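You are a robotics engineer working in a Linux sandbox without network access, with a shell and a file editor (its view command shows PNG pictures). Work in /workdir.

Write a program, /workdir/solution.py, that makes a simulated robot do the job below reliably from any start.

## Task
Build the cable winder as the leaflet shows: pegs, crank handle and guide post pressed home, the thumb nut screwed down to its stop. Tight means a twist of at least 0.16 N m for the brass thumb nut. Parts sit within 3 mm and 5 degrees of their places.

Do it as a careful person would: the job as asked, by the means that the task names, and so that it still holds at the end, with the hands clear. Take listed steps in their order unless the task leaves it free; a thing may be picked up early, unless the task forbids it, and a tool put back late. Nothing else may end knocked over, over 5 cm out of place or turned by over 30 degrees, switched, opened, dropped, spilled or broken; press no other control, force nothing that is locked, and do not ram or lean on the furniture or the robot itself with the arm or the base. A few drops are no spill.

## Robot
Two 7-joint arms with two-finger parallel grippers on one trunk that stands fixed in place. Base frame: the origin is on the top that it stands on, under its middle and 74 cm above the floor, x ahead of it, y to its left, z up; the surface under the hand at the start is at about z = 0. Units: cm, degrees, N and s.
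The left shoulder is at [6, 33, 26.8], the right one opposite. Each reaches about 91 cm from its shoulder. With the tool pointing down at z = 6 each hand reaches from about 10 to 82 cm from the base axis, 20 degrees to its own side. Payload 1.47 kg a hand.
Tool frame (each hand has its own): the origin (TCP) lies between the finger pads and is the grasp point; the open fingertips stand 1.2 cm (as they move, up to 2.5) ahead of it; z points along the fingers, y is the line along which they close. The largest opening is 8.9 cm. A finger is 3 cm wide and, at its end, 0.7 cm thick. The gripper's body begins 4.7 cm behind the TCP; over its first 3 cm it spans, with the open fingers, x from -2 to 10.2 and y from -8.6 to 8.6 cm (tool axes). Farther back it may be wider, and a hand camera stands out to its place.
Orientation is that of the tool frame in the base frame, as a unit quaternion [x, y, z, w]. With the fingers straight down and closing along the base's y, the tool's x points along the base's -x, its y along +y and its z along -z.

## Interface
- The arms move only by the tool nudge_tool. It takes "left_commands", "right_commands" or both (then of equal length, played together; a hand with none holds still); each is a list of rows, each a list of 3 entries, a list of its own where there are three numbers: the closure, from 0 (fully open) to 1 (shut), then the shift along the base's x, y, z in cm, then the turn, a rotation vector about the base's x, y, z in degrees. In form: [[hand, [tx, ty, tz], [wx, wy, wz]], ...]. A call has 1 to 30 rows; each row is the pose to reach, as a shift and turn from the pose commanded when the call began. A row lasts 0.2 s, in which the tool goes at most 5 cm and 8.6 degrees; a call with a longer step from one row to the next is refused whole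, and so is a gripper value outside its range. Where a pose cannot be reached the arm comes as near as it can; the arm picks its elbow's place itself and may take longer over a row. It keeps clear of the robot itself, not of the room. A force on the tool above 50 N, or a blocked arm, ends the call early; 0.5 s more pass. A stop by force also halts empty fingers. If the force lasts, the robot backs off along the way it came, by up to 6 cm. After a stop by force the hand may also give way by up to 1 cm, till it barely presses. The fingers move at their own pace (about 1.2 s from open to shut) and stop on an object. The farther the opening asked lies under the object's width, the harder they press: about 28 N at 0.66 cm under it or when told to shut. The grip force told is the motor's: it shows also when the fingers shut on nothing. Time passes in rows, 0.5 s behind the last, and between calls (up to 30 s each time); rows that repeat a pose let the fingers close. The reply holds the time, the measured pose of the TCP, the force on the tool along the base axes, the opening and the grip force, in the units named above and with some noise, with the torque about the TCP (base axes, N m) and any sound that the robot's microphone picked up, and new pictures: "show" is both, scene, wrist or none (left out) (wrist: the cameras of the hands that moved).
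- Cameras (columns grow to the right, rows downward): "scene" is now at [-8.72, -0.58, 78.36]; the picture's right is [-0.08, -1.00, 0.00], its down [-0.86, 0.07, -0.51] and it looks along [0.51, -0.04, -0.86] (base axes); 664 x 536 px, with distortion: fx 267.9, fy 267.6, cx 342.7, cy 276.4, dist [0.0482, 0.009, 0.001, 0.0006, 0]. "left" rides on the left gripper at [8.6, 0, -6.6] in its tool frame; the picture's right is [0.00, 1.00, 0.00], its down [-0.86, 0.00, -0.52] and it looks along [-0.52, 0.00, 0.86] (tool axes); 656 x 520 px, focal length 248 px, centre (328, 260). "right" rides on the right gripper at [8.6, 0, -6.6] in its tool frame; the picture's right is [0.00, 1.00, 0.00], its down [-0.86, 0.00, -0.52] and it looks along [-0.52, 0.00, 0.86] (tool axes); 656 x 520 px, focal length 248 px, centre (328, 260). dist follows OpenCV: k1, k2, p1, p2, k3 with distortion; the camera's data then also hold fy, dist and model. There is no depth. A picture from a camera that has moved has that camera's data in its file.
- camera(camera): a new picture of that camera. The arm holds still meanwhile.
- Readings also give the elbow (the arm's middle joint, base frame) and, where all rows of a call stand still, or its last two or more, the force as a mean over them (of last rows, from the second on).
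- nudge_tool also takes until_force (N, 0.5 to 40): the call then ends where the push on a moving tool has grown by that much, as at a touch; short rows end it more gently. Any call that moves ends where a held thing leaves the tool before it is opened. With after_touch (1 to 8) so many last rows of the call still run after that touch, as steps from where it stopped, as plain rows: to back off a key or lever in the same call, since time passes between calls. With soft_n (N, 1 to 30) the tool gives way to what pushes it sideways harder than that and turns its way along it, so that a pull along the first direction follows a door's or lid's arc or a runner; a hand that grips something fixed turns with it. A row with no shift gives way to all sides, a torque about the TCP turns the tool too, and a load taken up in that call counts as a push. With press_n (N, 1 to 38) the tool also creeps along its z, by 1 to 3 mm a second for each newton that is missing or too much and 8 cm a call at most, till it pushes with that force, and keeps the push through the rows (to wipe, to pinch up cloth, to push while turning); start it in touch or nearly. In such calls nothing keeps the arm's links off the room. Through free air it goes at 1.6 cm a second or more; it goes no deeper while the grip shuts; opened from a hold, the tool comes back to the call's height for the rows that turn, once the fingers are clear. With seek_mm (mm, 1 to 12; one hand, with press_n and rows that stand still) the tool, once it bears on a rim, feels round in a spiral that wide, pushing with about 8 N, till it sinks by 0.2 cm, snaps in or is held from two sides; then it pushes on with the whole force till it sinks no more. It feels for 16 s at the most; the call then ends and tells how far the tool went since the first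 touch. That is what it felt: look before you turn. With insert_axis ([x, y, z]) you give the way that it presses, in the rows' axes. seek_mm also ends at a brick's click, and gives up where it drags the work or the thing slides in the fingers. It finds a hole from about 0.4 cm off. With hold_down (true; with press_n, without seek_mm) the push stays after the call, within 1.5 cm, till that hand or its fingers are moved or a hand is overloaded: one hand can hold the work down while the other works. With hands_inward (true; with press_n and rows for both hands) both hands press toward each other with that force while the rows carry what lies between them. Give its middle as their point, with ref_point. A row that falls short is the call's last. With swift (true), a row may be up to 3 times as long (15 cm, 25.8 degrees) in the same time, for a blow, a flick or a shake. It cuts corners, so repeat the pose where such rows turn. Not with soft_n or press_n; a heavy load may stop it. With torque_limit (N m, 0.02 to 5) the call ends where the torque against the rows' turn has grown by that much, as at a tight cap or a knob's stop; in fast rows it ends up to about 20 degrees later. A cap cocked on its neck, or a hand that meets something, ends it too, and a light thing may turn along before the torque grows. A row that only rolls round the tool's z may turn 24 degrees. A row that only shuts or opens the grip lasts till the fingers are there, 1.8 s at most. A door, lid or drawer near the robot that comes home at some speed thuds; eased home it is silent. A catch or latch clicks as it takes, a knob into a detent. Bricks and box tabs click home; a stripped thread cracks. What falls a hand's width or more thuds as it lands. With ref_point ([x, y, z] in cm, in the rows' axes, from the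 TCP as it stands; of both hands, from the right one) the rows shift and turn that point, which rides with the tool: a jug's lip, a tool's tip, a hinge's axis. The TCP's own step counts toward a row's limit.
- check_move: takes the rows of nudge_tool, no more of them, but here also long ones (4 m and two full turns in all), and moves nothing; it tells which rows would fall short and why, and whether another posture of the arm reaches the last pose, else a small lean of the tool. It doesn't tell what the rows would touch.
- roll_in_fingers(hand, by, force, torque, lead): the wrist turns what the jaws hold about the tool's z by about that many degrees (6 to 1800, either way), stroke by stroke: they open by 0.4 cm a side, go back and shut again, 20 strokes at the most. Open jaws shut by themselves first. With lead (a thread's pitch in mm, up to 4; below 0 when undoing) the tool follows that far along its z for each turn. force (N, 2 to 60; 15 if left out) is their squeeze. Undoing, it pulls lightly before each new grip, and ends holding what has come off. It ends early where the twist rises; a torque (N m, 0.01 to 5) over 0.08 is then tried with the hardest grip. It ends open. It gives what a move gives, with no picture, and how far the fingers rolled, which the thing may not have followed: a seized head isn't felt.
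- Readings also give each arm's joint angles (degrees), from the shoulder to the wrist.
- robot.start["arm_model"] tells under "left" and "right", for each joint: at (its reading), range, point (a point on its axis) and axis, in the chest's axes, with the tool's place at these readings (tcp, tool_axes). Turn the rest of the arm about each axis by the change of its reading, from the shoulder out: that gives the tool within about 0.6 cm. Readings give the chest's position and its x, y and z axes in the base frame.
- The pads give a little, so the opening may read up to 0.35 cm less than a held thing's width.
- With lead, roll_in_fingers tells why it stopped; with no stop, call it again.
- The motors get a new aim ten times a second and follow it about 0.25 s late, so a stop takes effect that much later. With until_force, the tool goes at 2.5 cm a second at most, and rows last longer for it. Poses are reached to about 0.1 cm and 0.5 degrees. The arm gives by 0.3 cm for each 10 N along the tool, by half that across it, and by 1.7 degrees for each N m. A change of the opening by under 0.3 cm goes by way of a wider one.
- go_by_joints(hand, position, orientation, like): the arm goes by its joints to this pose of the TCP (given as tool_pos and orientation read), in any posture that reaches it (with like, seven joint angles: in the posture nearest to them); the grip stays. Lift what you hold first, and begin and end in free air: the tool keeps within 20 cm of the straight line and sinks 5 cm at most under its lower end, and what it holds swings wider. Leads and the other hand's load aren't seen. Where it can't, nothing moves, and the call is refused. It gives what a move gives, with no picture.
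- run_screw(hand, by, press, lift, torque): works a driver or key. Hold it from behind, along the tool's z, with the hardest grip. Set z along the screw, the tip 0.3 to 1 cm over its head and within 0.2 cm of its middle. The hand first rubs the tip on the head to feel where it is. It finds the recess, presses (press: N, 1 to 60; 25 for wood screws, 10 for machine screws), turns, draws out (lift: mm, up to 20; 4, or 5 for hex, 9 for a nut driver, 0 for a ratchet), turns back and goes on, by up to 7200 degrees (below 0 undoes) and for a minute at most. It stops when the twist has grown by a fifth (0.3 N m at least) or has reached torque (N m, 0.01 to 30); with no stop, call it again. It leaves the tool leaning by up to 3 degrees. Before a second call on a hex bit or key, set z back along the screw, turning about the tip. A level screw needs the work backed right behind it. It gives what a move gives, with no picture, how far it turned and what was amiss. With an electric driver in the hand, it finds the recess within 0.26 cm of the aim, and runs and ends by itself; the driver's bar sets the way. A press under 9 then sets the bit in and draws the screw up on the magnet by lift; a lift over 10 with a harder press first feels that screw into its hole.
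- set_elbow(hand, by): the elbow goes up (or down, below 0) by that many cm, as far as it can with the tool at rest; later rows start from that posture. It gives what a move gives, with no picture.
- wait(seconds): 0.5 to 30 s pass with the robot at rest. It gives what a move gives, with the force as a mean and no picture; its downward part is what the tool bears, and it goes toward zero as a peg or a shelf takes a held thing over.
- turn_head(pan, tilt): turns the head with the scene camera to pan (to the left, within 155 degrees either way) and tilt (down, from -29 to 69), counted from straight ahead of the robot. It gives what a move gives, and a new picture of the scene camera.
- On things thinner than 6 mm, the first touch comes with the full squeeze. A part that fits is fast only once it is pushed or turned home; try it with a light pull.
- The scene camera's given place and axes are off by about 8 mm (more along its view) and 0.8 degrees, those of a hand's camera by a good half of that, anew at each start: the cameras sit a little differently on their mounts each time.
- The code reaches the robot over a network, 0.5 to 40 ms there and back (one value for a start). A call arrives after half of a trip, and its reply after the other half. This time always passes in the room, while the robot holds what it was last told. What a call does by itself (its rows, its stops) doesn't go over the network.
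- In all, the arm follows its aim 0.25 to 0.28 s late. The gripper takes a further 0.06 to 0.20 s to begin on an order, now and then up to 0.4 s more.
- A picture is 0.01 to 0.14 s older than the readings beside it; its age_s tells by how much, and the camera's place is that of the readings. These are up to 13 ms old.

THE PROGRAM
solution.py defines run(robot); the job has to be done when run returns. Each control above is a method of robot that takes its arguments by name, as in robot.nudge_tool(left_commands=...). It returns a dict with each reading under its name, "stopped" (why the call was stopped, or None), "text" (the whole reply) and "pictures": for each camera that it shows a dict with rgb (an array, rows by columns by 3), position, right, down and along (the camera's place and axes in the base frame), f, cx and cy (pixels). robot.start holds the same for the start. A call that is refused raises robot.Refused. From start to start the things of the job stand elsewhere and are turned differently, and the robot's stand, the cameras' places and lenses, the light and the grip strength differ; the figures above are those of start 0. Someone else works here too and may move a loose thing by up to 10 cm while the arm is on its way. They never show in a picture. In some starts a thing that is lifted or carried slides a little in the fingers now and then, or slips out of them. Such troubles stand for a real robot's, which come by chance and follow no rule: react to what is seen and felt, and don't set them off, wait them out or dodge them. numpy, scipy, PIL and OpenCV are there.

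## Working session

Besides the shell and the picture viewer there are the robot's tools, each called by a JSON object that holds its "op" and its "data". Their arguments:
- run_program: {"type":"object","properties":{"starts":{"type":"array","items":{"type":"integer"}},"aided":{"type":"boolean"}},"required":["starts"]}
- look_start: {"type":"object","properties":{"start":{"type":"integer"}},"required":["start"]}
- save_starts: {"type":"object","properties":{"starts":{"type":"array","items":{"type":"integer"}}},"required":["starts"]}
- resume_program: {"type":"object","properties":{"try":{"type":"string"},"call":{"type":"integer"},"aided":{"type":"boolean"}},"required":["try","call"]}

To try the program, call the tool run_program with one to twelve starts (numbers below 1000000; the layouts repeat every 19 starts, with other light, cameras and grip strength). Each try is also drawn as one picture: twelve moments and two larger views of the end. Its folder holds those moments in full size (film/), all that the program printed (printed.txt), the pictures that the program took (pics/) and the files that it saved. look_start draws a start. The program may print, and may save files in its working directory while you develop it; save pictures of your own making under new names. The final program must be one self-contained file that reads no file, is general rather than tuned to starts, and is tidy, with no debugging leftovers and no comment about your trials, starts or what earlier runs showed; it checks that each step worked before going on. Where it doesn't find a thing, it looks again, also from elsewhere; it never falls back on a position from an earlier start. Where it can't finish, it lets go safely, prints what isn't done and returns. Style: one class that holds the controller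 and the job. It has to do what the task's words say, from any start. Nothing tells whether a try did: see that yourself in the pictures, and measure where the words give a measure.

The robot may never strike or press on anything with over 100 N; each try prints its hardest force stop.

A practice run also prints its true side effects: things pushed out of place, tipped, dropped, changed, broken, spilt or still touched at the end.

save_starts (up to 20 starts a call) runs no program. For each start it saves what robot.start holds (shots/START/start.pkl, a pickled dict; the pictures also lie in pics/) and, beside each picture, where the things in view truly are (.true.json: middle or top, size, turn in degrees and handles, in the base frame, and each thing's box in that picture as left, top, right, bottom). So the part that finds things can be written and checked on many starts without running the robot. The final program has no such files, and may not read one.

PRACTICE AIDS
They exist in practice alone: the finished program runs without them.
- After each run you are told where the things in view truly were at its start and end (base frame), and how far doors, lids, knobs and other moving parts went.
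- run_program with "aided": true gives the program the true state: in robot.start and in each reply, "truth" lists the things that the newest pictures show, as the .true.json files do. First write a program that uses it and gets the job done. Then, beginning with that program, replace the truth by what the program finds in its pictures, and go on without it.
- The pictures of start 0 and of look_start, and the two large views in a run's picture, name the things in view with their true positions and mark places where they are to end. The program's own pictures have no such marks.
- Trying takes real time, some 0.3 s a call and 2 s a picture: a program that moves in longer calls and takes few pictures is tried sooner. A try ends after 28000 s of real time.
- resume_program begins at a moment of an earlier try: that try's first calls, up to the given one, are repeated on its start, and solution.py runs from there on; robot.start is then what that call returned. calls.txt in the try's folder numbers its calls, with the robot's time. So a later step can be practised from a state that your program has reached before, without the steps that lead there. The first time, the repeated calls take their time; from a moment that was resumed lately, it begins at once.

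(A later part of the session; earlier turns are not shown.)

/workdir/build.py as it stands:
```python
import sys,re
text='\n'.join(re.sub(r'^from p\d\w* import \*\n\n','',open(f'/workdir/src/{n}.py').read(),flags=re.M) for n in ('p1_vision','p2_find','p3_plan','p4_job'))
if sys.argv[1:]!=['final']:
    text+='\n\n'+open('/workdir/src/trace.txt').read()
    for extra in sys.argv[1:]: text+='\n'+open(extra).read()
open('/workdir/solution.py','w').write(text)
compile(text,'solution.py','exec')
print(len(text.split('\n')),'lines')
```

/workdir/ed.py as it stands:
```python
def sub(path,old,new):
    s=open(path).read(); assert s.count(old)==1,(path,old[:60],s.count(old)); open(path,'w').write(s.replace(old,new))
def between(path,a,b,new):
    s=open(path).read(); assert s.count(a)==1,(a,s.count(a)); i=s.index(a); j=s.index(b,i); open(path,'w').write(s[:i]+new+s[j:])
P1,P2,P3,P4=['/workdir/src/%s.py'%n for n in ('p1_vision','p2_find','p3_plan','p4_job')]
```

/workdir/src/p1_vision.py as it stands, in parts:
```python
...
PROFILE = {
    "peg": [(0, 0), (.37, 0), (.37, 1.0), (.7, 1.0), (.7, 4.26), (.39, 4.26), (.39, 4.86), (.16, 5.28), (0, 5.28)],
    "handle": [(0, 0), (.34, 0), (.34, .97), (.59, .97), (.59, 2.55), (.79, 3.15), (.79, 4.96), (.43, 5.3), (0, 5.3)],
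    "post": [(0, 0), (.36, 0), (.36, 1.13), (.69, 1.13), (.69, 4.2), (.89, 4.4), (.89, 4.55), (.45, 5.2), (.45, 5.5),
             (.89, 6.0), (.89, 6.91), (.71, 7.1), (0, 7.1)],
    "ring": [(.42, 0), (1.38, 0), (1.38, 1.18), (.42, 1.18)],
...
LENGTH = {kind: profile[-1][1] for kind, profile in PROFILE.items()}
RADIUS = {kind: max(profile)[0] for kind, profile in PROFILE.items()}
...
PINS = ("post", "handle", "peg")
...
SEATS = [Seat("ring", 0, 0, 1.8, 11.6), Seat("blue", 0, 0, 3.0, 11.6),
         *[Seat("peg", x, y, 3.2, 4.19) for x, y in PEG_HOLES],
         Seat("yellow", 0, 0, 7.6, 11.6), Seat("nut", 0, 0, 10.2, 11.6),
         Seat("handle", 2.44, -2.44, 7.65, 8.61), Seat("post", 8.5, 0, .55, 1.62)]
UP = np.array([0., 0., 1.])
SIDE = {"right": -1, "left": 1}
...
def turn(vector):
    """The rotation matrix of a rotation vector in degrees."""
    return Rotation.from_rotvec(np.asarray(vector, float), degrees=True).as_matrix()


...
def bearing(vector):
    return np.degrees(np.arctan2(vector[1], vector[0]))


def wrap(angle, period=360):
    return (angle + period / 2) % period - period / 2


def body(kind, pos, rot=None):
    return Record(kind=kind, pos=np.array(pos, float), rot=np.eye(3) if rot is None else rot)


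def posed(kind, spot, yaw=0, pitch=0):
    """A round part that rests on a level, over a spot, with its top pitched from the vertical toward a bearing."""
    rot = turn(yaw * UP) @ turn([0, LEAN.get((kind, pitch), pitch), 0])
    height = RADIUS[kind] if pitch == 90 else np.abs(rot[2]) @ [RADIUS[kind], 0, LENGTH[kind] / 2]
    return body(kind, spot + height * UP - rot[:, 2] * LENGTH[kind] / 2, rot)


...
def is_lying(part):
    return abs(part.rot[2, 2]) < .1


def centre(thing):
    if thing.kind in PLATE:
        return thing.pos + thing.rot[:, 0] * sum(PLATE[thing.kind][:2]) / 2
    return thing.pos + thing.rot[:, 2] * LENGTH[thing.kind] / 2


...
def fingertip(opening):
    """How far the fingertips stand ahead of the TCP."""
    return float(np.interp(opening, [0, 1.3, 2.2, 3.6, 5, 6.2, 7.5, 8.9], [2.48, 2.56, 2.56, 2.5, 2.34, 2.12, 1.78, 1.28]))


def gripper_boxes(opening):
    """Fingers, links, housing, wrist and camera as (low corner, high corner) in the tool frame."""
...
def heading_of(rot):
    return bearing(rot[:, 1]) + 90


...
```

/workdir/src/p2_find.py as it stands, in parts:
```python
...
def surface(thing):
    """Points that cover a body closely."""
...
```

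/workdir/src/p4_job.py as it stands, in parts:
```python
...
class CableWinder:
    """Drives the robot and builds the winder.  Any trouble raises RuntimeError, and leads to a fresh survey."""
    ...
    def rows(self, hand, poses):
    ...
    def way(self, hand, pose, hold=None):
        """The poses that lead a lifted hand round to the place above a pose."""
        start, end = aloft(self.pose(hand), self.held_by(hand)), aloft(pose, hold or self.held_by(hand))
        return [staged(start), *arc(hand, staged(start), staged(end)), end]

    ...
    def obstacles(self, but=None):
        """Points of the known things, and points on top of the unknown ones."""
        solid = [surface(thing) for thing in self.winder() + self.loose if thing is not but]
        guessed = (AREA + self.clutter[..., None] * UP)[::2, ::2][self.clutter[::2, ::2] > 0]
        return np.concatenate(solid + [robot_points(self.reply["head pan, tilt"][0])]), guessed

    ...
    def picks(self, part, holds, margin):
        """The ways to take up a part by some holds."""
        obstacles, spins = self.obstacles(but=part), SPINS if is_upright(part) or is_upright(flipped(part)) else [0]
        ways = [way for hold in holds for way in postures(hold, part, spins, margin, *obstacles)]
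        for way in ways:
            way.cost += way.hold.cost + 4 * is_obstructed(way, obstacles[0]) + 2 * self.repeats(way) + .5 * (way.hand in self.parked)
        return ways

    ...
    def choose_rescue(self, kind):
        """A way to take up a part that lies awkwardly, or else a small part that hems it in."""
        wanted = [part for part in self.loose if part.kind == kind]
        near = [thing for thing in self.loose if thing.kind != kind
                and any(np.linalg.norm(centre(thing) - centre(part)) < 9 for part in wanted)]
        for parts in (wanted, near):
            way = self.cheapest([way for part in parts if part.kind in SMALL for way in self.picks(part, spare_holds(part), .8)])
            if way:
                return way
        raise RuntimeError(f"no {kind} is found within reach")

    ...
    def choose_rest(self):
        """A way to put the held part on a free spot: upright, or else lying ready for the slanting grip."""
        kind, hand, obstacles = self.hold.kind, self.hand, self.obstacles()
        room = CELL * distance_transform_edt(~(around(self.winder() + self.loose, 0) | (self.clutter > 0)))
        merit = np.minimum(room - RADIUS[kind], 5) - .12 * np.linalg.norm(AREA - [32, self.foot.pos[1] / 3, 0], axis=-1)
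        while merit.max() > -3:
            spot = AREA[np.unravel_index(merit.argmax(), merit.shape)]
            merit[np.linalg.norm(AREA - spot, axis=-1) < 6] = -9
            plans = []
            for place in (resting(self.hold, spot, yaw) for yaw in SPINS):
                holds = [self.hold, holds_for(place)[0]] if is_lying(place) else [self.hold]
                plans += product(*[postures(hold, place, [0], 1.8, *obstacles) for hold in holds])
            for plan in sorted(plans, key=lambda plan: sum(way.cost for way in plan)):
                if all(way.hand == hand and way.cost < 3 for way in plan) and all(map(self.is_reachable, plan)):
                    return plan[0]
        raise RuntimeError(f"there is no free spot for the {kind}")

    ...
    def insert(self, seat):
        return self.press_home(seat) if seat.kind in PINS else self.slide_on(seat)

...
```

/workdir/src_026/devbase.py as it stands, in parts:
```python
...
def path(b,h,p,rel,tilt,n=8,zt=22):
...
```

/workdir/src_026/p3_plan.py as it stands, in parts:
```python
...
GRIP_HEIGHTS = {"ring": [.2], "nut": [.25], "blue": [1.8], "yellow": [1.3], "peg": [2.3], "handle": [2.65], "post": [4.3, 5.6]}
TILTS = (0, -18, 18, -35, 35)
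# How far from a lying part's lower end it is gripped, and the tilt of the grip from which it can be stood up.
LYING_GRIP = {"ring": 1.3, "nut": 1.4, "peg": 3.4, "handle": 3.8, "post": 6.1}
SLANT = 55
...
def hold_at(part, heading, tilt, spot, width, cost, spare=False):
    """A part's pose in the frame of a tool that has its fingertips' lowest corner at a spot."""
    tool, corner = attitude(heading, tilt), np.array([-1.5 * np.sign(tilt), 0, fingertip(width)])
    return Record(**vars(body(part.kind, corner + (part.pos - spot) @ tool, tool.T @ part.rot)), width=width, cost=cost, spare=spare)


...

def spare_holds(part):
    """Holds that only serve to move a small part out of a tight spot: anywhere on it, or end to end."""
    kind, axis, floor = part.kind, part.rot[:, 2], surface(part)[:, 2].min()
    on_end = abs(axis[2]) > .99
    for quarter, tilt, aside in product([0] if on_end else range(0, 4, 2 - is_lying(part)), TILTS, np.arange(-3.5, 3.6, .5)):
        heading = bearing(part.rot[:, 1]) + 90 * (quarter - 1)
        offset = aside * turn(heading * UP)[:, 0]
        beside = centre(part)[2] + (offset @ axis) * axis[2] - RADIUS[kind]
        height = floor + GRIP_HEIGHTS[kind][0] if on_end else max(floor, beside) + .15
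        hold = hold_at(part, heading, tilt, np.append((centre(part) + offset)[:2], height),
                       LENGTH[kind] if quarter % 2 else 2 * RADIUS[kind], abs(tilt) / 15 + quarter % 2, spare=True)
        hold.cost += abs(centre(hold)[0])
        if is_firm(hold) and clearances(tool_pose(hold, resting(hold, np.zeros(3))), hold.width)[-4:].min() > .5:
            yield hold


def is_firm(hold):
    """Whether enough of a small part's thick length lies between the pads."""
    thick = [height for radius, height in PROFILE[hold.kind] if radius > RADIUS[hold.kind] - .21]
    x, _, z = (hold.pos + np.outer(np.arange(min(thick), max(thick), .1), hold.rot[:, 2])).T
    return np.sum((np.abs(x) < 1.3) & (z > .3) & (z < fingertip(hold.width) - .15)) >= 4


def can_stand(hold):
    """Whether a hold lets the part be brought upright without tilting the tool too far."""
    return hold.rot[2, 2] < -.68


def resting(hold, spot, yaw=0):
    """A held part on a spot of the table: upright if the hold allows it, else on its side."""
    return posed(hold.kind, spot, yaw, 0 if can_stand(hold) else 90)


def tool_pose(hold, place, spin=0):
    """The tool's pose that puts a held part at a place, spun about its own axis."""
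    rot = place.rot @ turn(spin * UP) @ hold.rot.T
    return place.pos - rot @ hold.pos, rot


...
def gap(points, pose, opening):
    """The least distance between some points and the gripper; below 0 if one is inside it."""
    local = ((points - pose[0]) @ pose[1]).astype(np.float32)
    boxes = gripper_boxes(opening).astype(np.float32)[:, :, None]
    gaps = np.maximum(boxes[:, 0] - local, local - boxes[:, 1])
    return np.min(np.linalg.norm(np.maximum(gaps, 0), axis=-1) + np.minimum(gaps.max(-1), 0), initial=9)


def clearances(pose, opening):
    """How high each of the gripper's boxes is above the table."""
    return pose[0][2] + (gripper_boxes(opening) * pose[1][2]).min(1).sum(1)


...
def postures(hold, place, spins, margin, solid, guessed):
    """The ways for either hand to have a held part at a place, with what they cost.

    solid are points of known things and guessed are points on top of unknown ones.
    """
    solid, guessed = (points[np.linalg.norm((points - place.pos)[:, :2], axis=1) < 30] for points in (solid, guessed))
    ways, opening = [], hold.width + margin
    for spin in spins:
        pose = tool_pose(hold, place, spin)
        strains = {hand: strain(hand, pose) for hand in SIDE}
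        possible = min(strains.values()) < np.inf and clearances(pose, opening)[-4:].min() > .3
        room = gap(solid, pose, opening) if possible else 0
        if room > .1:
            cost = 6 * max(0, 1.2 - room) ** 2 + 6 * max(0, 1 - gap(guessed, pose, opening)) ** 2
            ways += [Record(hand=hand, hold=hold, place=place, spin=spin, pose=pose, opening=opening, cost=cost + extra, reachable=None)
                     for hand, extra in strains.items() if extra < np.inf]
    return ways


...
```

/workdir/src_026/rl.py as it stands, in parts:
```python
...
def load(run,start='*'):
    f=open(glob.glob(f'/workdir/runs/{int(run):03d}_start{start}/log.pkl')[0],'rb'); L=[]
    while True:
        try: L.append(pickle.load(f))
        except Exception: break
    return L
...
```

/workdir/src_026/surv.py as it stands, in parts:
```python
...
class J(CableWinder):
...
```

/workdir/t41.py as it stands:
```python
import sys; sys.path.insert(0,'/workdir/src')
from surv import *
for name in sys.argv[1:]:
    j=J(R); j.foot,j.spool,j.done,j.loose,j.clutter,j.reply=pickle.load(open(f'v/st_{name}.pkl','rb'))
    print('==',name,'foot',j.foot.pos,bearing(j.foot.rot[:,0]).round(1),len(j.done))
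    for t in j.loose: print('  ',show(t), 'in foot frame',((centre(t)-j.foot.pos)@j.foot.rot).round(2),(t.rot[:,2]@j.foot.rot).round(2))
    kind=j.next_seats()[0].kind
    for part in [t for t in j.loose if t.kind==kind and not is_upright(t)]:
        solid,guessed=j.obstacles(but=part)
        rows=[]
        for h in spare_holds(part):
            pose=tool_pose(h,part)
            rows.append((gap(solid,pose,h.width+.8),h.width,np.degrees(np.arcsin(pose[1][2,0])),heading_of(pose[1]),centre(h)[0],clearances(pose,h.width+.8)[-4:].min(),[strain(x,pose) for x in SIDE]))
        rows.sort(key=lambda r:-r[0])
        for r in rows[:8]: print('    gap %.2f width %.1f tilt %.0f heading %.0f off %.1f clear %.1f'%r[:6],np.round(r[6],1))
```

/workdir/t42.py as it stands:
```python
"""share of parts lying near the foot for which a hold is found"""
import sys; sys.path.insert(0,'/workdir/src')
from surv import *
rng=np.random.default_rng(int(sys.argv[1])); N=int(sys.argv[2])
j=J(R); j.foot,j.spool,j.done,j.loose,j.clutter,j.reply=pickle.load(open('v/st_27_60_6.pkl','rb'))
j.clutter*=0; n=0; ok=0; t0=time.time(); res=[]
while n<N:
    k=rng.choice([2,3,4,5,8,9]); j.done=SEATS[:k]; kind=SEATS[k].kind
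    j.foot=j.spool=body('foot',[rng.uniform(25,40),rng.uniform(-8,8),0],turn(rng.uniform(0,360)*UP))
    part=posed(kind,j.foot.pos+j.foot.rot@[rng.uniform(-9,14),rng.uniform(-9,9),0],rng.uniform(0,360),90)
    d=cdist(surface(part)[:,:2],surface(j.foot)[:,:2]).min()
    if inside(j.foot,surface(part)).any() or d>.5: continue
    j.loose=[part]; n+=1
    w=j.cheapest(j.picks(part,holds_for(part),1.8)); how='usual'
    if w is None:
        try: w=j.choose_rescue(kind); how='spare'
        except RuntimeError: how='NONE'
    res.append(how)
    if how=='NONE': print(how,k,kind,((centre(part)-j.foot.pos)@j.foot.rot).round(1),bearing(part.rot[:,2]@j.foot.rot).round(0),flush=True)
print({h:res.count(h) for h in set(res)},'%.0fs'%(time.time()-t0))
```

```bash
cd /workdir && cp -r src src_027 && cat > e1.py <<'EOF'
from ed import *
sub(P3,'''    for quarter, tilt, aside in product([0] if on_end else range(0, 4, 2 - is_lying(part)), TILTS, np.arange(-3.5, 3.6, .5)):
''','''    quarters = [0] if on_end else range(0, 4, 1 if abs(axis[2]) < .2 else 2)
    for quarter, tilt, aside in product(quarters, (*TILTS, -SLANT, SLANT), np.arange(-3.5, 3.6, .25)):
''')
sub(P4,"self.picks(part, spare_holds(part), .8)","self.picks(part, spare_holds(part), .6)")
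EOF
PYTHONPATH=/workdir python3 e1.py; (OMP_NUM_THREADS=1 python3 t42.py 1 80 > v/a.txt & OMP_NUM_THREADS=1 python3 t42.py 2 80 > v/b.txt; wait); cat v/a.txt v/b.txt;  OMP_NUM_THREADS=1 python3 t41.py 27_60_6 27_64_8 | grep gap
```

```text
NONE 2 peg [3.7 6.  0.7] -167.0
{'NONE': 1, 'usual': 40, 'spare': 39} 77s
NONE 4 peg [1.4 6.3 0.7] 19.0
NONE 4 peg [6.7 5.8 0.7] 10.0
NONE 3 peg [6.  6.2 0.7] -28.0
NONE 8 handle [-2.4  6.   0.8] 13.0
NONE 8 handle [ 7.2 -5.8  0.8] 4.0
NONE 5 peg [-0.1  6.1  0.7] -160.0
NONE 4 peg [4.  6.1 0.7] -164.0
{'usual': 34, 'NONE': 7, 'spare': 39} 85s
    gap 0.06 width 1.6 tilt 55 heading 107 off 0.2 clear 2.2 [ 0. inf]
    gap 0.04 width 5.3 tilt -0 heading 17 off -1.3 clear 7.2 [0. 0.]
    gap 0.02 width 1.6 tilt 55 heading 107 off 0.0 clear 2.2 [ 0. inf]
    gap -0.09 width 1.6 tilt -35 heading -73 off -0.7 clear 2.1 [0.1 0.3]
    gap -0.09 width 1.6 tilt -35 heading -73 off -0.9 clear 2.1 [0.1 0.3]
    gap -0.09 width 1.6 tilt 35 heading 107 off 0.9 clear 5.6 [ 0. inf]
    gap -0.09 width 1.6 tilt 35 heading 107 off 0.7 clear 5.6 [ 0. inf]
    gap -0.09 width 1.6 tilt 55 heading 107 off -0.1 clear 2.2 [ 0. inf]
    gap 0.31 width 5.3 tilt 0 heading 180 off 1.3 clear 7.2 [0.8 0.5]
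    gap 0.31 width 5.3 tilt -0 heading 0 off -1.2 clear 7.2 [0. 0.]
    gap 0.06 width 5.3 tilt 0 heading 180 off 1.0 clear 7.2 [0.7 0.5]
    gap 0.06 width 5.3 tilt -0 heading 0 off -1.0 clear 7.2 [0. 0.]
    gap -0.18 width 5.3 tilt 0 heading 180 off 0.8 clear 7.2 [0.7 0.5]
    gap -0.18 width 5.3 tilt -0 heading 0 off -0.8 clear 7.2 [0. 0.]
    gap -0.22 width 5.3 tilt 55 heading 180 off -1.1 clear 2.1 [2.  2.7]
    gap -0.26 width 5.3 tilt -18 heading 180 off 1.1 clear 5.3 [0.7 0.5]
```

```bash
cd /workdir && cat > e1.py <<'EOF'
from ed import *
s=open(P3).read()
a=s.index('def spare_holds'); b=s.index('def can_stand')
s=s[:a]+'''def spare_holds(part):
    """Holds that only serve to move a small part out of a tight spot: anywhere on it, or end to end."""
    kind, axis, floor = part.kind, part.rot[:, 2], surface(part)[:, 2].min()
    on_end = abs(axis[2]) > .99
    grips = [(angle, 2 * RADIUS[kind]) for angle in ([90] if on_end else [-90, 90])]
    if abs(axis[2]) < .2:
        grips += [(angle + skew, LENGTH[kind]) for angle in (0, 180) for skew in (SKEWS if kind in PINS else [0])]
    for (angle, width), tilt, aside in product(grips, (*TILTS, -SLANT, SLANT), np.arange(-3.5, 3.6, .25)):
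        heading = bearing(part.rot[:, 1]) + angle
        offset = aside * turn(heading * UP)[:, 0]
        beside = centre(part)[2] + (offset @ axis) * axis[2] - RADIUS[kind]
        height = floor + GRIP_HEIGHTS[kind][0] if on_end else max(floor, beside) + .15
        spot = np.append((centre(part) + offset)[:2], height)
        hold = hold_at(part, heading, tilt, spot, width, abs(tilt) / 15 + (width == LENGTH[kind]), spare=True)
        hold.cost += abs(centre(hold)[0]) + abs(wrap(angle, 90)) / 10
        if is_firm(hold) and clearances(tool_pose(hold, resting(hold, np.zeros(3))), width)[-4:].min() > .5:
            yield hold


def is_firm(hold):
    """Whether a small part has enough of its thick length between the pads; held end to end, both its ends."""
    def between_pads(heights):
        x, _, z = (hold.pos + np.outer(heights, hold.rot[:, 2])).T
        return (np.abs(x) < 1.3) & (z > .3) & (z < fingertip(hold.width) - .15)

    if abs(hold.rot[1, 2]) > .7:
        return between_pads([0, LENGTH[hold.kind]]).all()
    thick = [height for radius, height in PROFILE[hold.kind] if radius > RADIUS[hold.kind] - .21]
    return between_pads(np.arange(min(thick), max(thick), .1)).sum() >= 4


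'''+s[b:]
s=s.replace("TILTS = (0, -18, 18, -35, 35)\n","TILTS = (0, -18, 18, -35, 35)\nSKEWS = (0, -7, 7, -14, 14, -21, 21)  # of a pin that is gripped end to end\n")
open(P3,'w').write(s)
EOF
PYTHONPATH=/workdir python3 e1.py; (OMP_NUM_THREADS=1 python3 t42.py 1 80 > v/a.txt & OMP_NUM_THREADS=1 python3 t42.py 2 80 > v/b.txt; wait); cat v/a.txt v/b.txt;  OMP_NUM_THREADS=1 python3 t41.py 27_60_6 27_64_8 | grep gap; cat src/drop.txt; cat src/trace.txt; grep -n "SURVEY\|DROPPED\|Trouble\|mounted" runs/027_start60/printed.txt | head -50
```

```text
{'usual': 40, 'spare': 40} 117s
NONE 9 post [ 6.4 -6.1  0.9] -177.0
NONE 4 peg [6.7 5.8 0.7] 10.0
NONE 3 peg [6.  6.2 0.7] -28.0
NONE 8 handle [-2.4  6.   0.8] 13.0
NONE 8 handle [ 7.2 -5.8  0.8] 4.0
NONE 5 peg [-0.1  6.1  0.7] -160.0
{'spare': 40, 'NONE': 6, 'usual': 34} 137s
    gap 0.06 width 1.6 tilt 55 heading 107 off 0.2 clear 2.2 [ 0. inf]
    gap 0.04 width 5.3 tilt -0 heading 17 off -1.3 clear 7.2 [0. 0.]
    gap 0.04 width 5.3 tilt -0 heading 3 off -0.5 clear 7.2 [0. 0.]
    gap 0.02 width 1.6 tilt 55 heading 107 off 0.0 clear 2.2 [ 0. inf]
    gap 0.00 width 5.3 tilt -0 heading 10 off -0.8 clear 7.2 [0. 0.]
    gap -0.04 width 5.3 tilt -0 heading -4 off -0.2 clear 7.2 [0. 0.]
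    gap -0.07 width 5.3 tilt -0 heading 3 off -0.3 clear 7.2 [0. 0.]
    gap -0.09 width 1.6 tilt -35 heading -73 off -0.7 clear 2.1 [0.1 0.3]
    gap 0.31 width 5.3 tilt 0 heading 180 off 1.3 clear 7.2 [0.8 0.5]
    gap 0.31 width 5.3 tilt -0 heading 0 off -1.2 clear 7.2 [0. 0.]
    gap 0.06 width 5.3 tilt 0 heading 180 off 1.0 clear 7.2 [0.7 0.5]
    gap 0.06 width 5.3 tilt -0 heading 0 off -1.0 clear 7.2 [0. 0.]
    gap -0.18 width 5.3 tilt 0 heading 180 off 0.8 clear 7.2 [0.7 0.5]
    gap -0.18 width 5.3 tilt -0 heading 0 off -0.8 clear 7.2 [0. 0.]
    gap -0.20 width 5.3 tilt -0 heading 187 off 0.8 clear 7.2 [1.3 0.2]
    gap -0.20 width 5.3 tilt -0 heading 187 off 0.5 clear 7.2 [1.3 0.1]
# ---- recovery test: lets go of some parts on their way, unknown to the job
import random as _rnd
_travel=CableWinder.travel
_drops={}
_P={'ring':.6,'blue':0,'peg':.3,'yellow':0,'nut':.7,'handle':.5,'post':.5}
def _dropping(s,hand,pose):
    key=len(s.done)
    if s.hand==hand and s.is_holding() and key not in _drops:
        _drops[key]=1
        if _rnd.random()<_P[s.hold.kind]:
            s.make_room(hand); s.parked.discard(hand)
            steps=subdivide([s.pose(hand),*s.way(hand,pose)],3,6.5); n=_rnd.randrange(len(steps))+1
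            if n>4: s.move(hand,steps[:n-4],3.01)
            part=steps[max(0,n-4):n+2]; rows=s.rows(hand,part)
            for r in rows[hand+'_commands'][-5:]: r[0]=1-(s.hold.width+.7)/8.9
            s.reply=s.robot.nudge_tool(**rows); c=s.closure[hand]
            s.set_opening(hand,s.hold.width+.7); s.set_opening(hand,8.9*(1-c)); at=s.pose(hand)[0]
            s.robot.wait(seconds=2); s.reply=s.robot.nudge_tool(**s.rows(hand,[s.pose(hand)]),show='both')
            print('DROPPED',s.hold.kind,'at',at,[(np.array(t['centre']),t['tilt']) for t in s.reply.get('truth') or [] if _NAMES[s.hold.kind] in t['name']])
            raise RuntimeError('test drop')
    return _travel(s,hand,pose)
CableWinder.travel=_dropping
TRIES=7
# ---- development tracing
import pickle as _pk, time as _tm, traceback as _tb
np.set_printoptions(precision=2, suppress=True, linewidth=200)
class _Rec:
    def __init__(s, robot, save=True):
        s._r=robot; s.start=robot.start; s.Refused=robot.Refused; s.n=0
        s._f=open('log.pkl','wb') if save else None; s._dump('start',{},robot.start)
    def _dump(s,name,k,r):
        if s._f:
            r=dict(r)
            if r.get('pictures'): r['pictures']={h:{**p,'rgb':cv2.imencode('.png',p['rgb'])[1]} for h,p in r['pictures'].items()}
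            _pk.dump((name,k,r),s._f); s._f.flush()
    def __getattr__(s,name):
        f=getattr(s._r,name)
        def g(**k):
            s.n+=1
            try: r=f(**k)
            except s.Refused as e:
                s._dump('refused',k,{'text':str(e)}); print(s.n,'REFUSED',name,e); raise
            s._dump(name,k,r)
            if name=='check_move':
                if 'every row' not in r['text']: print('  ',s.n,'check',list(k)[0][:5],r['text'][:110].replace('\n',' '))
                return r
            if name=='camera': return r
            h=k.get('hand') or ('left' if 'left_commands' in k else 'right')
            o={a:b for a,b in k.items() if 'commands' not in a and a not in('hand','insert_axis')}
            print('  ',s.n,'t%.0f'%r['clock'],name[:5],h[0],len(k.get(h+'_commands',[])),r[h+'_tool_pos'],'F',r[h+'_wrist_force'],'w',r[h+'_grip_width'],r[h+'_grip_force'],'e%.0f'%r[h+'_elbow'][2],*[f'{a}={b}' for a,b in o.items()],(r['stopped'] or '')[:70],r.get('heard') or '')
            return r
        return g
_fits=[]
_fit=fit
def fit(*a,**k):
    r=_fit(*a,**k); _fits.append(r); del _fits[:-40]; return r
def _tip(h): return h.rot[:,2]
def _trace(name,before=None,after=None):
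    f=getattr(CableWinder,name)
    def g(s,*a,**k):
        if before: print(name.upper(),before(s,*a))
        del _fits[:]
        try: r=f(s,*a,**k)
        except RuntimeError:
            if after: print('  *',name,'failed',['%.2f/%d'%(x.share,x.counts.sum()) for x in _fits[-14:]])
            raise
        if after: print('  *',name,after(s,r,*a),['%.2f/%d'%(x.share,x.counts.sum()) for x in _fits[-1:]])
        return r
    setattr(CableWinder,name,g)
def _way(s,w): return '%s %s at %s tilt %.0f swing %.0f cost %.1f'%(w.hand,w.hold.kind,w.place.pos,np.degrees(np.arcsin(w.pose[1][2,0])),polar(w.hand,w.pose)[3],w.cost)
_trace('pick',_way); _trace('mount',_way)
for _n in ('survey','draw_out','set_down','recover','tighten','finish'):
    if hasattr(CableWinder,_n): _trace(_n,lambda s,*a:'')
_NAMES={'ring':'ring','blue':'blue disc','yellow':'yellow disc','peg':'winding peg','nut':'thumb nut','handle':'crank handle','post':'guide post'}
def _true(s):
    part=s.in_hand()[0]; c=centre(part); T=[t for t in s.reply.get('truth') or [] if _NAMES[part.kind] in t['name']]
    if not T: return ''
    t=min(T,key=lambda t:np.linalg.norm(t['centre']-c)); pos,rot=s.pose(s.hand)
    return 'TRUE %s tilt %s/%.0f err %s'%((t['centre']-pos)@rot,t['tilt'],np.degrees(np.arccos(part.rot[2,2])),(c-t['centre'])@rot)
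_trace('track_hold',after=lambda s,r,*a:'%s %s %s first %.2f best %.2f %s'%(s.hold.kind,s.hold.pos,s.hold.rot[:,2],_fits[0].share,max(f.share for f in _fits),_true(s)))
_trace('track_part',after=lambda s,r,v,p:'%s %s'%(p.pos,['%.2f'%x.share for x in _fits]))
_trace('track_winder',after=lambda s,r,*a:'%s %.1f spool %s %.1f'%(s.foot.pos[:2],bearing(s.foot.rot[:,0]),s.spool.pos[:2]-s.foot.pos[:2],bearing(s.spool.rot[:,0])))
_trace('is_seated',after=lambda s,r,v,seat:(seat.kind,bool(r),_fits[-1].x if _fits else None))
_trace('complete',after=lambda s,r,*a:'%s %.1f spool %.1f'%(s.foot.pos[:2],bearing(s.foot.rot[:,0]),bearing(s.spool.rot[:,0])))
_trace('take_stock',after=lambda s,r,*a:'missing %s; '%s.missing()+' '.join('%s%s'%(t.kind,t.pos) for t in s.loose))
_run=run
def run(robot):
    t0=_tm.process_time(); rec=_Rec(robot)
    try: _run(rec)
    except Exception: print('CRASH',_tb.format_exc())
    print('cpu %.0f'%(_tm.process_time()-t0)); print(' '*1700)
6:SURVEY 
54:DROPPED ring at [25.59  1.18 17.3 ] [(array([36.2,  0.7,  0.6]), 0)]
55:Trouble: test drop.
59:SURVEY 
115:The ring is mounted.
124:Trouble: the blue isn't where it was.
128:SURVEY 
186:The blue is mounted.
210:DROPPED peg at [26.   -1.84 19.07] [(array([  9.8, -10.9,   2.7]), 0), (array([34.3, -3.1,  2.7]), 0), (array([15.2, -9.5,  2.7]), 0), (array([20.2, 15.2,  0.7]), 90)]
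211:Trouble: test drop.
215:SURVEY 
275:The peg is mounted.
299:DROPPED peg at [28.9   0.87 19.09] [(array([  9.8, -10.9,   2.7]), 0), (array([46.4, -9.6,  0.7]), 90), (array([22.9,  1.7,  5.9]), 1), (array([20.2, 15.2,  0.7]), 90)]
300:Trouble: test drop.
304:SURVEY 
364:The peg is mounted.
401:The peg is mounted.
471:The peg is mounted.
509:The yellow is mounted.
534:DROPPED nut at [34.56 -9.36 17.83] [(array([ 39.9, -20.3,   0.7]), 0)]
535:Trouble: test drop.
539:SURVEY 
600:The nut is mounted.
623:DROPPED handle at [33.15 -2.05 19.63] [(array([32.7,  1.3,  0.8]), 85)]
624:Trouble: test drop.
628:SURVEY 
649:Trouble: no handle is found within reach.
653:SURVEY 
676:Trouble: no handle is found within reach.
680:SURVEY 
703:Trouble: no handle is found within reach.
707:SURVEY 
730:Trouble: no handle is found within reach.
734:SURVEY 
759:Trouble: no handle is found within reach.
763:SURVEY 
786:Trouble: no handle is found within reach.
```

```bash
cd /workdir && cat > t43.py <<'EOF'
import sys; sys.path.insert(0,'/workdir/src')
from surv import *
j=J(R); j.foot,j.spool,j.done,j.loose,j.clutter,j.reply=pickle.load(open('v/st_27_60_6.pkl','rb'))
j.clutter*=0
cases=[(9,6.4,-6.1,-177),(4,6.7,5.8,10),(3,6,6.2,-28),(8,-2.4,6,13),(8,7.2,-5.8,4),(5,-.1,6.1,-160),(8,-6.85,-.15,109.3)]
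for k,x,y,yaw in cases:
    j.done=SEATS[:k]; kind=SEATS[k].kind
    j.foot=j.spool=body('foot',[30,0,0],turn(90*UP))
    part=posed(kind,j.foot.pos+j.foot.rot@[x,y,0],yaw+90,90); j.loose=[part]
    solid,_=j.obstacles(but=part); rows=[]
    for h in spare_holds(part):
        pose=tool_pose(h,part); g=gap(solid[np.linalg.norm(solid-part.pos,axis=1)<30],pose,h.width+.6)
        rows.append((g,h.width,np.degrees(np.arcsin(pose[1][2,0])),wrap(heading_of(pose[1])-90),centre(h)[0],pose,h))
    rows.sort(key=lambda r:-r[0]); print(k,kind,x,y,yaw)
    for r in rows[:3]:
        local=(solid-r[5][0])@r[5][1]; boxes=gripper_boxes(r[1]+.6)[:,:,None]; gaps=np.maximum(boxes[:,0]-local,local-boxes[:,1]); G=np.linalg.norm(np.maximum(gaps,0),axis=-1)+np.minimum(gaps.max(-1),0)
        b,p=np.unravel_index(G.argmin(),G.shape)
        print('    gap %.2f width %.1f tilt %.0f heading %.0f off %.1f'%r[:5],'box',b,(solid[p]-j.foot.pos)@j.foot.rot)
EOF
OMP_NUM_THREADS=1 python3 t43.py
```

```text
9 post 6.4 -6.1 -177
    gap 0.26 width 7.1 tilt 55 heading 93 off -0.9 box 0 [10.27 -4.81  1.62]
    gap 0.06 width 7.1 tilt 55 heading 93 off -1.1 box 0 [10.27 -4.81  1.62]
    gap -0.08 width 7.1 tilt -35 heading -87 off 0.9 box 4 [10.27 -4.81  1.62]
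4 peg 6.7 5.8 10
    gap 0.07 width 5.3 tilt 0 heading 93 off -0.8 box 4 [3.44 4.81 1.62]
    gap 0.07 width 5.3 tilt 0 heading -87 off 0.8 box 0 [3.44 4.81 1.62]
    gap -0.02 width 5.3 tilt 0 heading 100 off -1.2 box 6 [1.28 4.41 4.19]
3 peg 6 6.2 -28
    gap -0.13 width 1.4 tilt 35 heading -28 off 0.2 box 2 [1.73 4.25 4.19]
    gap -0.13 width 1.4 tilt -35 heading 152 off -0.2 box 6 [1.73 4.25 4.19]
    gap -0.13 width 1.4 tilt -55 heading -28 off 1.9 box 1 [5.39 4.35 1.62]
8 handle -2.4 6 13
    gap 0.04 width 5.3 tilt 0 heading 103 off -1.2 box 9 [1.29 4.42 8.61]
    gap -0.00 width 5.3 tilt 0 heading 103 off -1.0 box 4 [-5.35  4.81  1.62]
    gap -0.16 width 5.3 tilt -18 heading 96 off 0.4 box 4 [-5.35  4.35  1.62]
8 handle 7.2 -5.8 4
    gap 0.12 width 5.3 tilt 55 heading 94 off -0.8 box 0 [10.27 -4.81  1.62]
    gap 0.04 width 5.3 tilt -0 heading -86 off -1.0 box 9 [ 1.73 -4.26  8.61]
    gap 0.04 width 5.3 tilt -0 heading -86 off -1.3 box 9 [ 1.73 -4.26  8.61]
5 peg -0.1 6.1 -160
    gap -0.02 width 5.3 tilt -0 heading 89 off -0.3 box 0 [3.44 4.81 1.62]
    gap -0.06 width 5.3 tilt -0 heading 96 off -0.5 box 4 [-3.4   4.81  1.62]
    gap -0.09 width 1.4 tilt 55 heading -160 off -0.2 box 4 [1.   4.81 1.62]
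8 handle -6.85 -0.15 109.3
    gap 0.16 width 1.6 tilt -55 heading 109 off -0.2 box 0 [-5.35  1.6   1.62]
    gap 0.16 width 1.6 tilt 55 heading -71 off 0.2 box 4 [-5.35  1.6   1.62]
    gap 0.04 width 5.3 tilt 0 heading -161 off -1.2 box 9 [-4.58  0.47  8.61]
```

```bash
cd /workdir && cat > e1.py <<'EOF'
from ed import *
sub(P3,'''        room = gap(solid, pose, opening) if possible else 0
        if room > .1:
            cost = 6 * max(0, 1.2 - room) ** 2 + 6 * max(0, 1 - gap(guessed, pose, opening)) ** 2
''','''        room = gap(solid, pose, opening) if possible else -1
        if room > (-.15 if hold.spare else .1):
            cost = 6 * max(0, 1.2 - room) ** 2 + 40 * max(0, .1 - room) + 6 * max(0, 1 - gap(guessed, pose, opening)) ** 2
''')
sub(P4,'''                if all(way.hand == hand and way.cost < 3 for way in plan)''','''                if all(way.hand == hand and way.cost < 3 for way in plan)''')
EOF
PYTHONPATH=/workdir python3 e1.py; (OMP_NUM_THREADS=1 python3 t42.py 3 60 > v/a.txt & OMP_NUM_THREADS=1 python3 t42.py 2 80 > v/b.txt; wait); cat v/a.txt v/b.txt; sed -n 618,632p runs/027_start60/calls.txt; OMP_NUM_THREADS=1 python3 t28.py 27 60:6 64:8
```

```text
NONE 9 post [2.3 6.  0.9] 169.0
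{'NONE': 1, 'usual': 22, 'spare': 37} 118s
{'spare': 46, 'usual': 34} 120s
618 1348.9 s nudge_tool
619 1349.0 s check_move
620 1353.5 s nudge_tool
621 1357.7 s nudge_tool
622 1358.4 s nudge_tool
623 1358.4 s check_move
624 1362.2 s nudge_tool
625 1362.9 s nudge_tool
626 1363.0 s check_move
627 1367.1 s nudge_tool
628 1367.9 s nudge_tool
629 1367.9 s check_move
630 1372.1 s nudge_tool
631 1372.8 s nudge_tool
632 1378.8 s nudge_tool
== start 60 survey 6 done 8 foot [25.87  1.42  0.  ] 177.0
  truth [('red crank ha', [32.7, 1.3, 0.8], 85), ('black guide ', [29.7, -25.8, 0.9], 86)]
  missing [] 19s handle[32.7  1.2  0.8] ax[ 0.28 -0.96  0.  ] 0.66
  pick None 0.6s
  rescue right handle[32.7  1.2  0.8] ax[ 0.28 -0.96  0.  ] 0.66 tilt 55 swing 58 cost 10.3 spare True width 1.6 stand True 3.1s
== start 64 survey 8 done 5 foot [29.69  4.52  0.  ] -88.9
  truth [('winding peg', [35.3, -1.9, 0.7], 90)]
  missing [] 29s peg[35.3 -1.9  0.7] ax[-0.  1.  0.] 0.70
  pick None 0.6s
  rescue right peg[35.3 -1.9  0.7] ax[-0.  1.  0.] 0.70 tilt -0 swing -46 cost 6.9 spare True width 5.3 stand False 2.6s
```

```bash
cd /workdir && sed -n '/^DROPPED handle/,+8p' runs/027_start60/printed.txt | cut -c1-200; grep -n "DROPPED\|^SURVEY\|mounted" runs/027_start64/printed.txt | cut -c1-160; python3 - <<'EOF'
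import pickle,sys
sys.path.insert(0,'/workdir/src')
for s in (60,64):
    c,f=pickle.load(open(f'/workdir/v/cal_27_{s}.pkl','rb')); print(s,{k:v.round(4).tolist() for k,v in c.items()})
EOF
```

```text
DROPPED handle at [33.15 -2.05 19.63] [(array([32.7,  1.3,  0.8]), 85)]
Trouble: test drop.
RECOVER 
   544 t1200 nudge r 3 [33.15, -2.05, 19.63] F [0.5, 0.5, -0.6] w 0.7 0.0 e56  
   545 t1201 nudge r 1 [33.15, -2.05, 19.63] F [-0.5, 0.2, 0.1] w 0.7 0.0 e56  
SURVEY 
   547 t1204 nudge r 14 [24.07, -8.74, 22.96] F [0.0, 1.1, 1.3] w 0.67 0.1 e56  
   548 t1205 nudge r 1 [24.08, -8.74, 22.95] F [0.1, 0.3, -0.5] w 0.67 0.1 e56 show=wrist  
   550 t1209 nudge r 16 [38.04, 1.56, 22.88] F [1.0, 0.3, 0.2] w 0.67 0.0 e56  
6:SURVEY 
50:DROPPED ring at [29.95  4.49 17.62] [(array([37. ,  1. ,  0.6]), 0)]
55:SURVEY 
111:The ring is mounted.
131:SURVEY 
172:SURVEY 
233:The blue is mounted.
255:DROPPED peg at [32.65  4.63 19.36] [(array([ 38.7, -13.1,   2.7]), 0), (array([  2.3, -11.3,   2.7]), 0), (array([ 34.6, -25.8,   2.7]), 0), (array([38.7, -
260:SURVEY 
305:SURVEY 
364:The peg is mounted.
387:DROPPED peg at [32.48  4.5  19.39] [(array([29.6,  7.5,  5.9]), 1), (array([  2.3, -11.3,   2.7]), 0), (array([42.5, -5.7,  0.7]), 90), (array([36.3, -2.3, 
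392:SURVEY 
452:The peg is mounted.
474:DROPPED peg at [41.93 -1.9  17.51] [(array([29.6,  7.5,  5.9]), 1), (array([29.7,  1.5,  5.9]), 2), (array([40.2, -0.7,  0.7]), 90), (array([35.3, -1.9,  0.
479:SURVEY 
570:The peg is mounted.
576:SURVEY 
600:SURVEY 
644:DROPPED peg at [17.91  1.21 17.34] [(array([29.8,  7.5,  5.9]), 1), (array([29.7,  1.4,  5.9]), 1), (array([26.8,  4.6,  5.9]), 2), (array([16.6, -1.6,  0.7
649:SURVEY 
732:The peg is mounted.
769:The yellow is mounted.
810:The nut is mounted.
867:SURVEY 
1150:The handle is mounted.
1186:The post is mounted.
60 {'left': [0.0987, -0.1602, -0.104, 0.1359, -0.0235, 0.057], 'right': [-0.1187, -0.3587, -0.0872, 0.5598, -0.0752, -0.4528]}
64 {'left': [0.034, -0.1453, -0.6615, 0.0136, -0.2278, -0.1724], 'right': [0.1612, -0.2309, -0.47, -0.3429, 0.2496, 0.2181]}
```

```bash
cd /workdir && cat > src/res.txt <<'EOF'
# ---- resume test
_init=CableWinder.__init__
def _resumed(s,robot):
    _init(s,robot)
    is60=abs(robot.start['right_tool_pos'][0]-33.15)<.5
    c={'left': [0.0987, -0.1602, -0.104, 0.1359, -0.0235, 0.057], 'right': [-0.1187, -0.3587, -0.0872, 0.5598, -0.0752, -0.4528]} if is60 else {'left': [0.034, -0.1453, -0.6615, 0.0136, -0.2278, -0.1724], 'right': [0.1612, -0.2309, -0.47, -0.3429, 0.2496, 0.2181]}
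    s.correction={k:np.array(v) for k,v in c.items()}; s.calibrated=s.started=True; s.lost=False
    s.foot=s.spool=body('foot',[25.87,1.42,0],turn(177*UP)) if is60 else body('foot',[29.69,4.52,0],turn(-88.9*UP))
    s.done=SEATS[:8] if is60 else SEATS[:2]
    s.closure={h:1-robot.start[h+'_grip_width']/8.9 for h in SIDE}
CableWinder.__init__=_resumed
EOF
python3 build.py src/res.txt; sed -n 543,548p runs/027_start60/calls.txt; sed -n 568,580p runs/027_start64/printed.txt | cut -c1-160
```

```text
1675 lines
543 1198.8 s nudge_tool
544 1200.1 s nudge_tool
545 1200.8 s nudge_tool
546 1200.8 s check_move
547 1204.2 s nudge_tool
548 1204.9 s nudge_tool
   521 t1038 nudge r 1 [24.84, 3.9, 16.94] F [-0.2, 0.1, 0.8] w 2.4 0.1 e49 show=wrist  
  * is_seated ('peg', True, array([-0.  , -0.  ,  0.17, -0.  ])) ['0.96/84']
The peg is mounted.
  * complete [29.76  4.51] -88.4 spool -90.4 ['0.96/84']
Trouble: no peg is found within reach.
RECOVER 
   522 t1040 nudge r 3 [24.84, 3.89, 16.94] F [0.2, 0.1, 0.1] w 2.4 0.1 e49  
   523 t1041 nudge r 1 [24.84, 3.87, 17.55] F [0.7, 0.0, -0.9] w 2.4 0.0 e49  
SURVEY 
   525 t1044 nudge r 12 [24.06, -5.66, 22.96] F [-0.8, -0.3, 0.0] w 0.59 0.1 e51  
   526 t1045 nudge r 1 [24.05, -5.7, 22.99] F [-0.1, 0.0, -0.9] w 0.59 0.0 e51 show=wrist  
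   528 t1049 nudge r 16 [38.12, 4.75, 22.85] F [1.3, 1.2, -0.1] w 0.59 0.0 e46  
   529 t1050 nudge r 1 [38.1, 4.74, 22.86] F [-0.4, 0.6, -0.6] w 0.59 0.1 e46 show=wrist  
```

{"op": "resume_program", "data": {"try": "027_start60", "call": 545, "aided": true}}

```text
start 60: the program ran to its end; ended at 1552 s after 185 calls; force stops 0; side effects: none; picture: runs/028_start60/film.png
truly, at the start (base frame, cm): winder foot middle [23.4, 1.5, 5.8], turned 176.0 degrees; orange bearing ring middle [43.0, -0.2, 0.6], turned 53.0 degrees; blue disc middle [16.6, 17.3, 1.6], turned 8.0 degrees; yellow disc middle [35.9, 23.0, 1.3], turned -115.0 degrees; winding peg middle [9.8, -10.9, 2.7], turned -130.0 degrees; winding peg middle [34.3, -3.1, 2.7], turned -18.0 degrees; winding peg middle [15.2, -9.5, 2.7], turned 14.0 degrees; winding peg middle [28.5, 9.7, 2.7], turned -58.0 degrees; brass thumb nut middle [40.0, -26.1, 0.7], turned 173.0 degrees; red crank handle middle [44.3, -14.7, 2.7], turned 132.0 degrees; black guide post middle [29.7, -25.8, 0.9], turned -7.0 degrees; cable winder leaflet middle [57.4, 1.0, 13.3], turned -90.0 degrees; peg block middle [30.9, -14.9, 0.9], turned -87.0 degrees; black fuse cap middle [36.5, 33.5, 1.3], turned 90.0 degrees
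truly, at the end (base frame, cm): winder foot middle [23.5, 1.6, 5.8], turned 177.0 degrees; blue disc middle [25.9, 1.4, 4.6], turned -5.0 degrees; yellow disc middle [25.9, 1.4, 8.9], turned 175.0 degrees; winding peg middle [25.6, -1.6, 5.9], turned -107.0 degrees; winding peg middle [22.9, 1.7, 5.9], turned 27.0 degrees; winding peg middle [28.9, 1.1, 5.9], turned -39.0 degrees; brass thumb nut middle [25.9, 1.5, 10.9], turned 177.0 degrees; red crank handle middle [23.7, 4.0, 10.4], turned -146.0 degrees; black guide post middle [17.5, 2.0, 4.2], turned 11.0 degrees; silver battery charger middle [34.8, 56.0, 3.4], turned 90.0 degrees; green blanking plug middle [34.8, 47.0, 2.4], turned 90.0 degrees; purple cell middle [38.9, 46.5, 3.5], turned -90.0 degrees; plug block middle [37.8, 61.0, 1.8], turned -90.0 degrees; purple cell middle [42.7, 46.5, 3.5], turned 90.0 degrees; ceramic fuse middle [37.8, 40.5, 2.0], turned 90.0 degrees; charging bar leaflet middle [57.8, 59.0, 13.3], turned -90.0 degrees
truly, parts that move: light switch rocker turns from -7 (shut) to 7 (open) degrees: 7 at the start, 7 to 7 on the way, 7 at the end
e56 show=wrist  
   178 t1538 nudge l 18 [40.01, 19.56, 23.15] F [0.6, 0.1, 0.4] w 0.7 0.1 e50  
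   179 t1539 nudge l 1 [40.01, 19.53, 23.16] F [-0.4, -0.1, -0.5] w 0.7 0.1 e50 show=wrist  
   181 t1543 nudge l 18 [28.0, 27.24, 22.76] F [0.4, -0.1, -0.4] w 0.7 0.0 e39  
   182 t1544 nudge l 1 [28.02, 27.23, 22.77] F [0.1, -0.2, 0.6] w 0.7 0.1 e39 show=wrist  
  * is_seated ('post', True, array([0.1 , 0.09, 0.03, 0.  ])) ['0.75/311']
  * take_stock missing []; block[ 30.89 -14.91  -0.  ] ['0.86/1226']
FINISH 
RECOVER 
   183 t1548 nudge l 3 [28.01, 27.23, 22.77] F [0.5, -0.3, 0.1] w 0.7 0.2 e39  
   184 t1549 nudge l 1 [28.01, 27.23, 22.77] F [-0.1, -0.2, 0.4] w 0.7 0.1 e39  
   185 t1552 nudge l 12 [30.11, 55.89, 30.17] F [0.1, 0.1, -0.1] w 0.7 0.1 e55  
The cable winder is built.
cpu 38
```

```bash
cd /workdir && grep -v "^   [0-9]* t[0-9]* nudge" runs/028_start60/printed.txt | cut -c1-220 | head -90
```

```text
RECOVER 
SURVEY 
  * is_seated ('handle', False, array([0.  , 0.  , 0.53, 0.  ])) ['0.10/305']
  * take_stock missing []; block[ 30.91 -14.9   -0.  ] post[ 29.86 -22.28   0.69] handle[31.96  3.77  0.79] ['0.20/420']
PICK right handle at [31.96  3.77  0.79] tilt 55 swing 58 cost 10.7
  * track_part [31.94  3.7   0.79] ['0.65'] ['0.65/83']
  * track_part [31.82  3.78  0.79] ['0.58', '0.38'] ['0.38/92']
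Trouble: the right hand touched something on its way down.
RECOVER 
SURVEY 
  * is_seated ('handle', False, array([ 0.  , -0.02,  0.45,  0.  ])) ['0.08/303']
  * take_stock missing []; block[ 30.92 -14.88  -0.  ] post[ 29.84 -22.27   0.69] handle[31.98  3.82  0.79] ['0.69/486']
PICK left handle at [31.98  3.82  0.79] tilt -0 swing 64 cost 12.6
  * track_part [31.94  3.81  0.79] ['0.85'] ['0.85/85']
  * track_part [32.08  3.85  0.79] ['0.80', '0.46'] ['0.46/83']
  * track_hold handle [-1.46 -2.62  1.64] [-0.01  1.   -0.  ] first 0.85 best 0.85 TRUE [-1.54  0.06  1.65] tilt 88/90 err [ 0.06 -0.03 -0.01] ['0.85/84']
SET_DOWN 
  * track_hold handle [-1.48 -2.62  1.66] [-0.  1. -0.] first 0.83 best 0.83 TRUE [-1.58 -0.08  1.65] tilt 88/90 err [0.09 0.11 0.01] ['0.83/84']
   94 check right right hand would fall short: row 8 (row 8: the arm would meet the other arm; short by 6.1 cm and 0.0 degrees; 
   95 check right right hand would fall short: row 8 (row 8: the arm would meet the other arm; short by 6.7 cm and 0.0 degrees; 
PICK right handle at [41.19 -7.06  0.79] tilt 55 swing -117 cost 2.9
  * track_part [41.76 -6.84  0.79] ['0.57'] ['0.57/83']
  * track_part [42.15 -6.69  0.79] ['0.77', '0.29'] ['0.29/103']
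  * track_hold handle [1.19 0.04 5.41] [-0.57  0.   -0.82] first 0.76 best 0.76 TRUE [-0.28 -0.05  3.29] tilt 90/90 err [-0.05  0.09 -0.05] ['0.76/82']
   107 check right right hand would fall short: row 7 (row 7: the arm would meet the other arm; short by 5.9 cm and 0.0 degrees; 
   108 check right right hand would fall short: row 8 (row 8: the arm would meet the other arm; short by 6.4 cm and 0.0 degrees; 
MOUNT right handle at [23.65  4.09  7.65] tilt -35 swing 77 cost 1.0
  * track_hold handle [ 1.17 -0.03  5.41] [-0.57  0.02 -0.82] first 0.58 best 0.58 TRUE [-0.28 -0.03  3.27] tilt 0/1 err [-0.06  0.05 -0.04] ['0.35/84']
  * track_winder [25.94  1.38] 177.2 spool [-0.04  0.02] 174.6 ['0.83/595']
  * track_hold handle [ 1.16 -0.09  5.41] [-0.57  0.03 -0.82] first 0.59 best 0.59 TRUE [-0.31  0.04  3.28] tilt 1/0 err [-0.03 -0.06 -0.05] ['0.33/71']
  * track_winder [25.96  1.34] 176.9 spool [-0.03  0.01] 173.9 ['0.64/539']
  * is_seated ('handle', True, array([-0.02, -0.05,  0.04,  0.  ])) ['0.61/67']
The handle is mounted.
  * complete [25.98  1.36] 177.0 spool 174.8 ['0.61/67']
PICK right post at [ 29.84 -22.27   0.69] tilt 55 swing 79 cost 1.8
  * track_part [ 29.9  -22.28   0.69] ['0.75'] ['0.75/110']
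  * track_part [ 29.88 -22.32   0.69] ['0.75', '0.36'] ['0.36/125']
  * track_hold post [ 2.37 -0.06  7.35] [-0.52  0.   -0.85] first 0.78 best 0.78 TRUE [ 0.57 -0.02  4.33] tilt 87/86 err [-0.04 -0.04 -0.02] ['0.78/111']
MOUNT right post at [17.49  1.8   0.55] tilt -31 swing 73 cost 0.0
  * track_hold post [ 2.24 -0.1   7.47] [-0.5   0.02 -0.87] first 0.77 best 0.77 TRUE [ 0.48 -0.09  4.39] tilt 1/2 err [-0.01  0.04 -0.  ] ['0.77/114']
  * track_winder [25.98  1.37] 176.8 spool [-0.05  0.01] 175.0 ['0.74/613']
  * track_hold post [ 2.27 -0.07  7.44] [-0.5   0.01 -0.86] first 0.60 best 0.60 TRUE [ 0.52 -0.06  4.3 ] tilt 2/1 err [-0.03  0.02  0.07] ['0.31/103']
  * track_winder [26.07  1.36] 176.8 spool [-0.05  0.  ] 173.7 ['0.59/392']
  * is_seated ('post', False, array([0.02, 0.02, 0.15, 0.  ])) ['0.52/107']
  * complete failed ['0.52/107']
Trouble: the post isn't seen at its seat.
RECOVER 
SURVEY 
  * is_seated ('post', True, array([0.1 , 0.09, 0.03, 0.  ])) ['0.75/311']
  * take_stock missing []; block[ 30.89 -14.91  -0.  ] ['0.86/1226']
FINISH 
RECOVER 
The cable winder is built.
cpu 38
                                                                                                                                                                                                                            
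```

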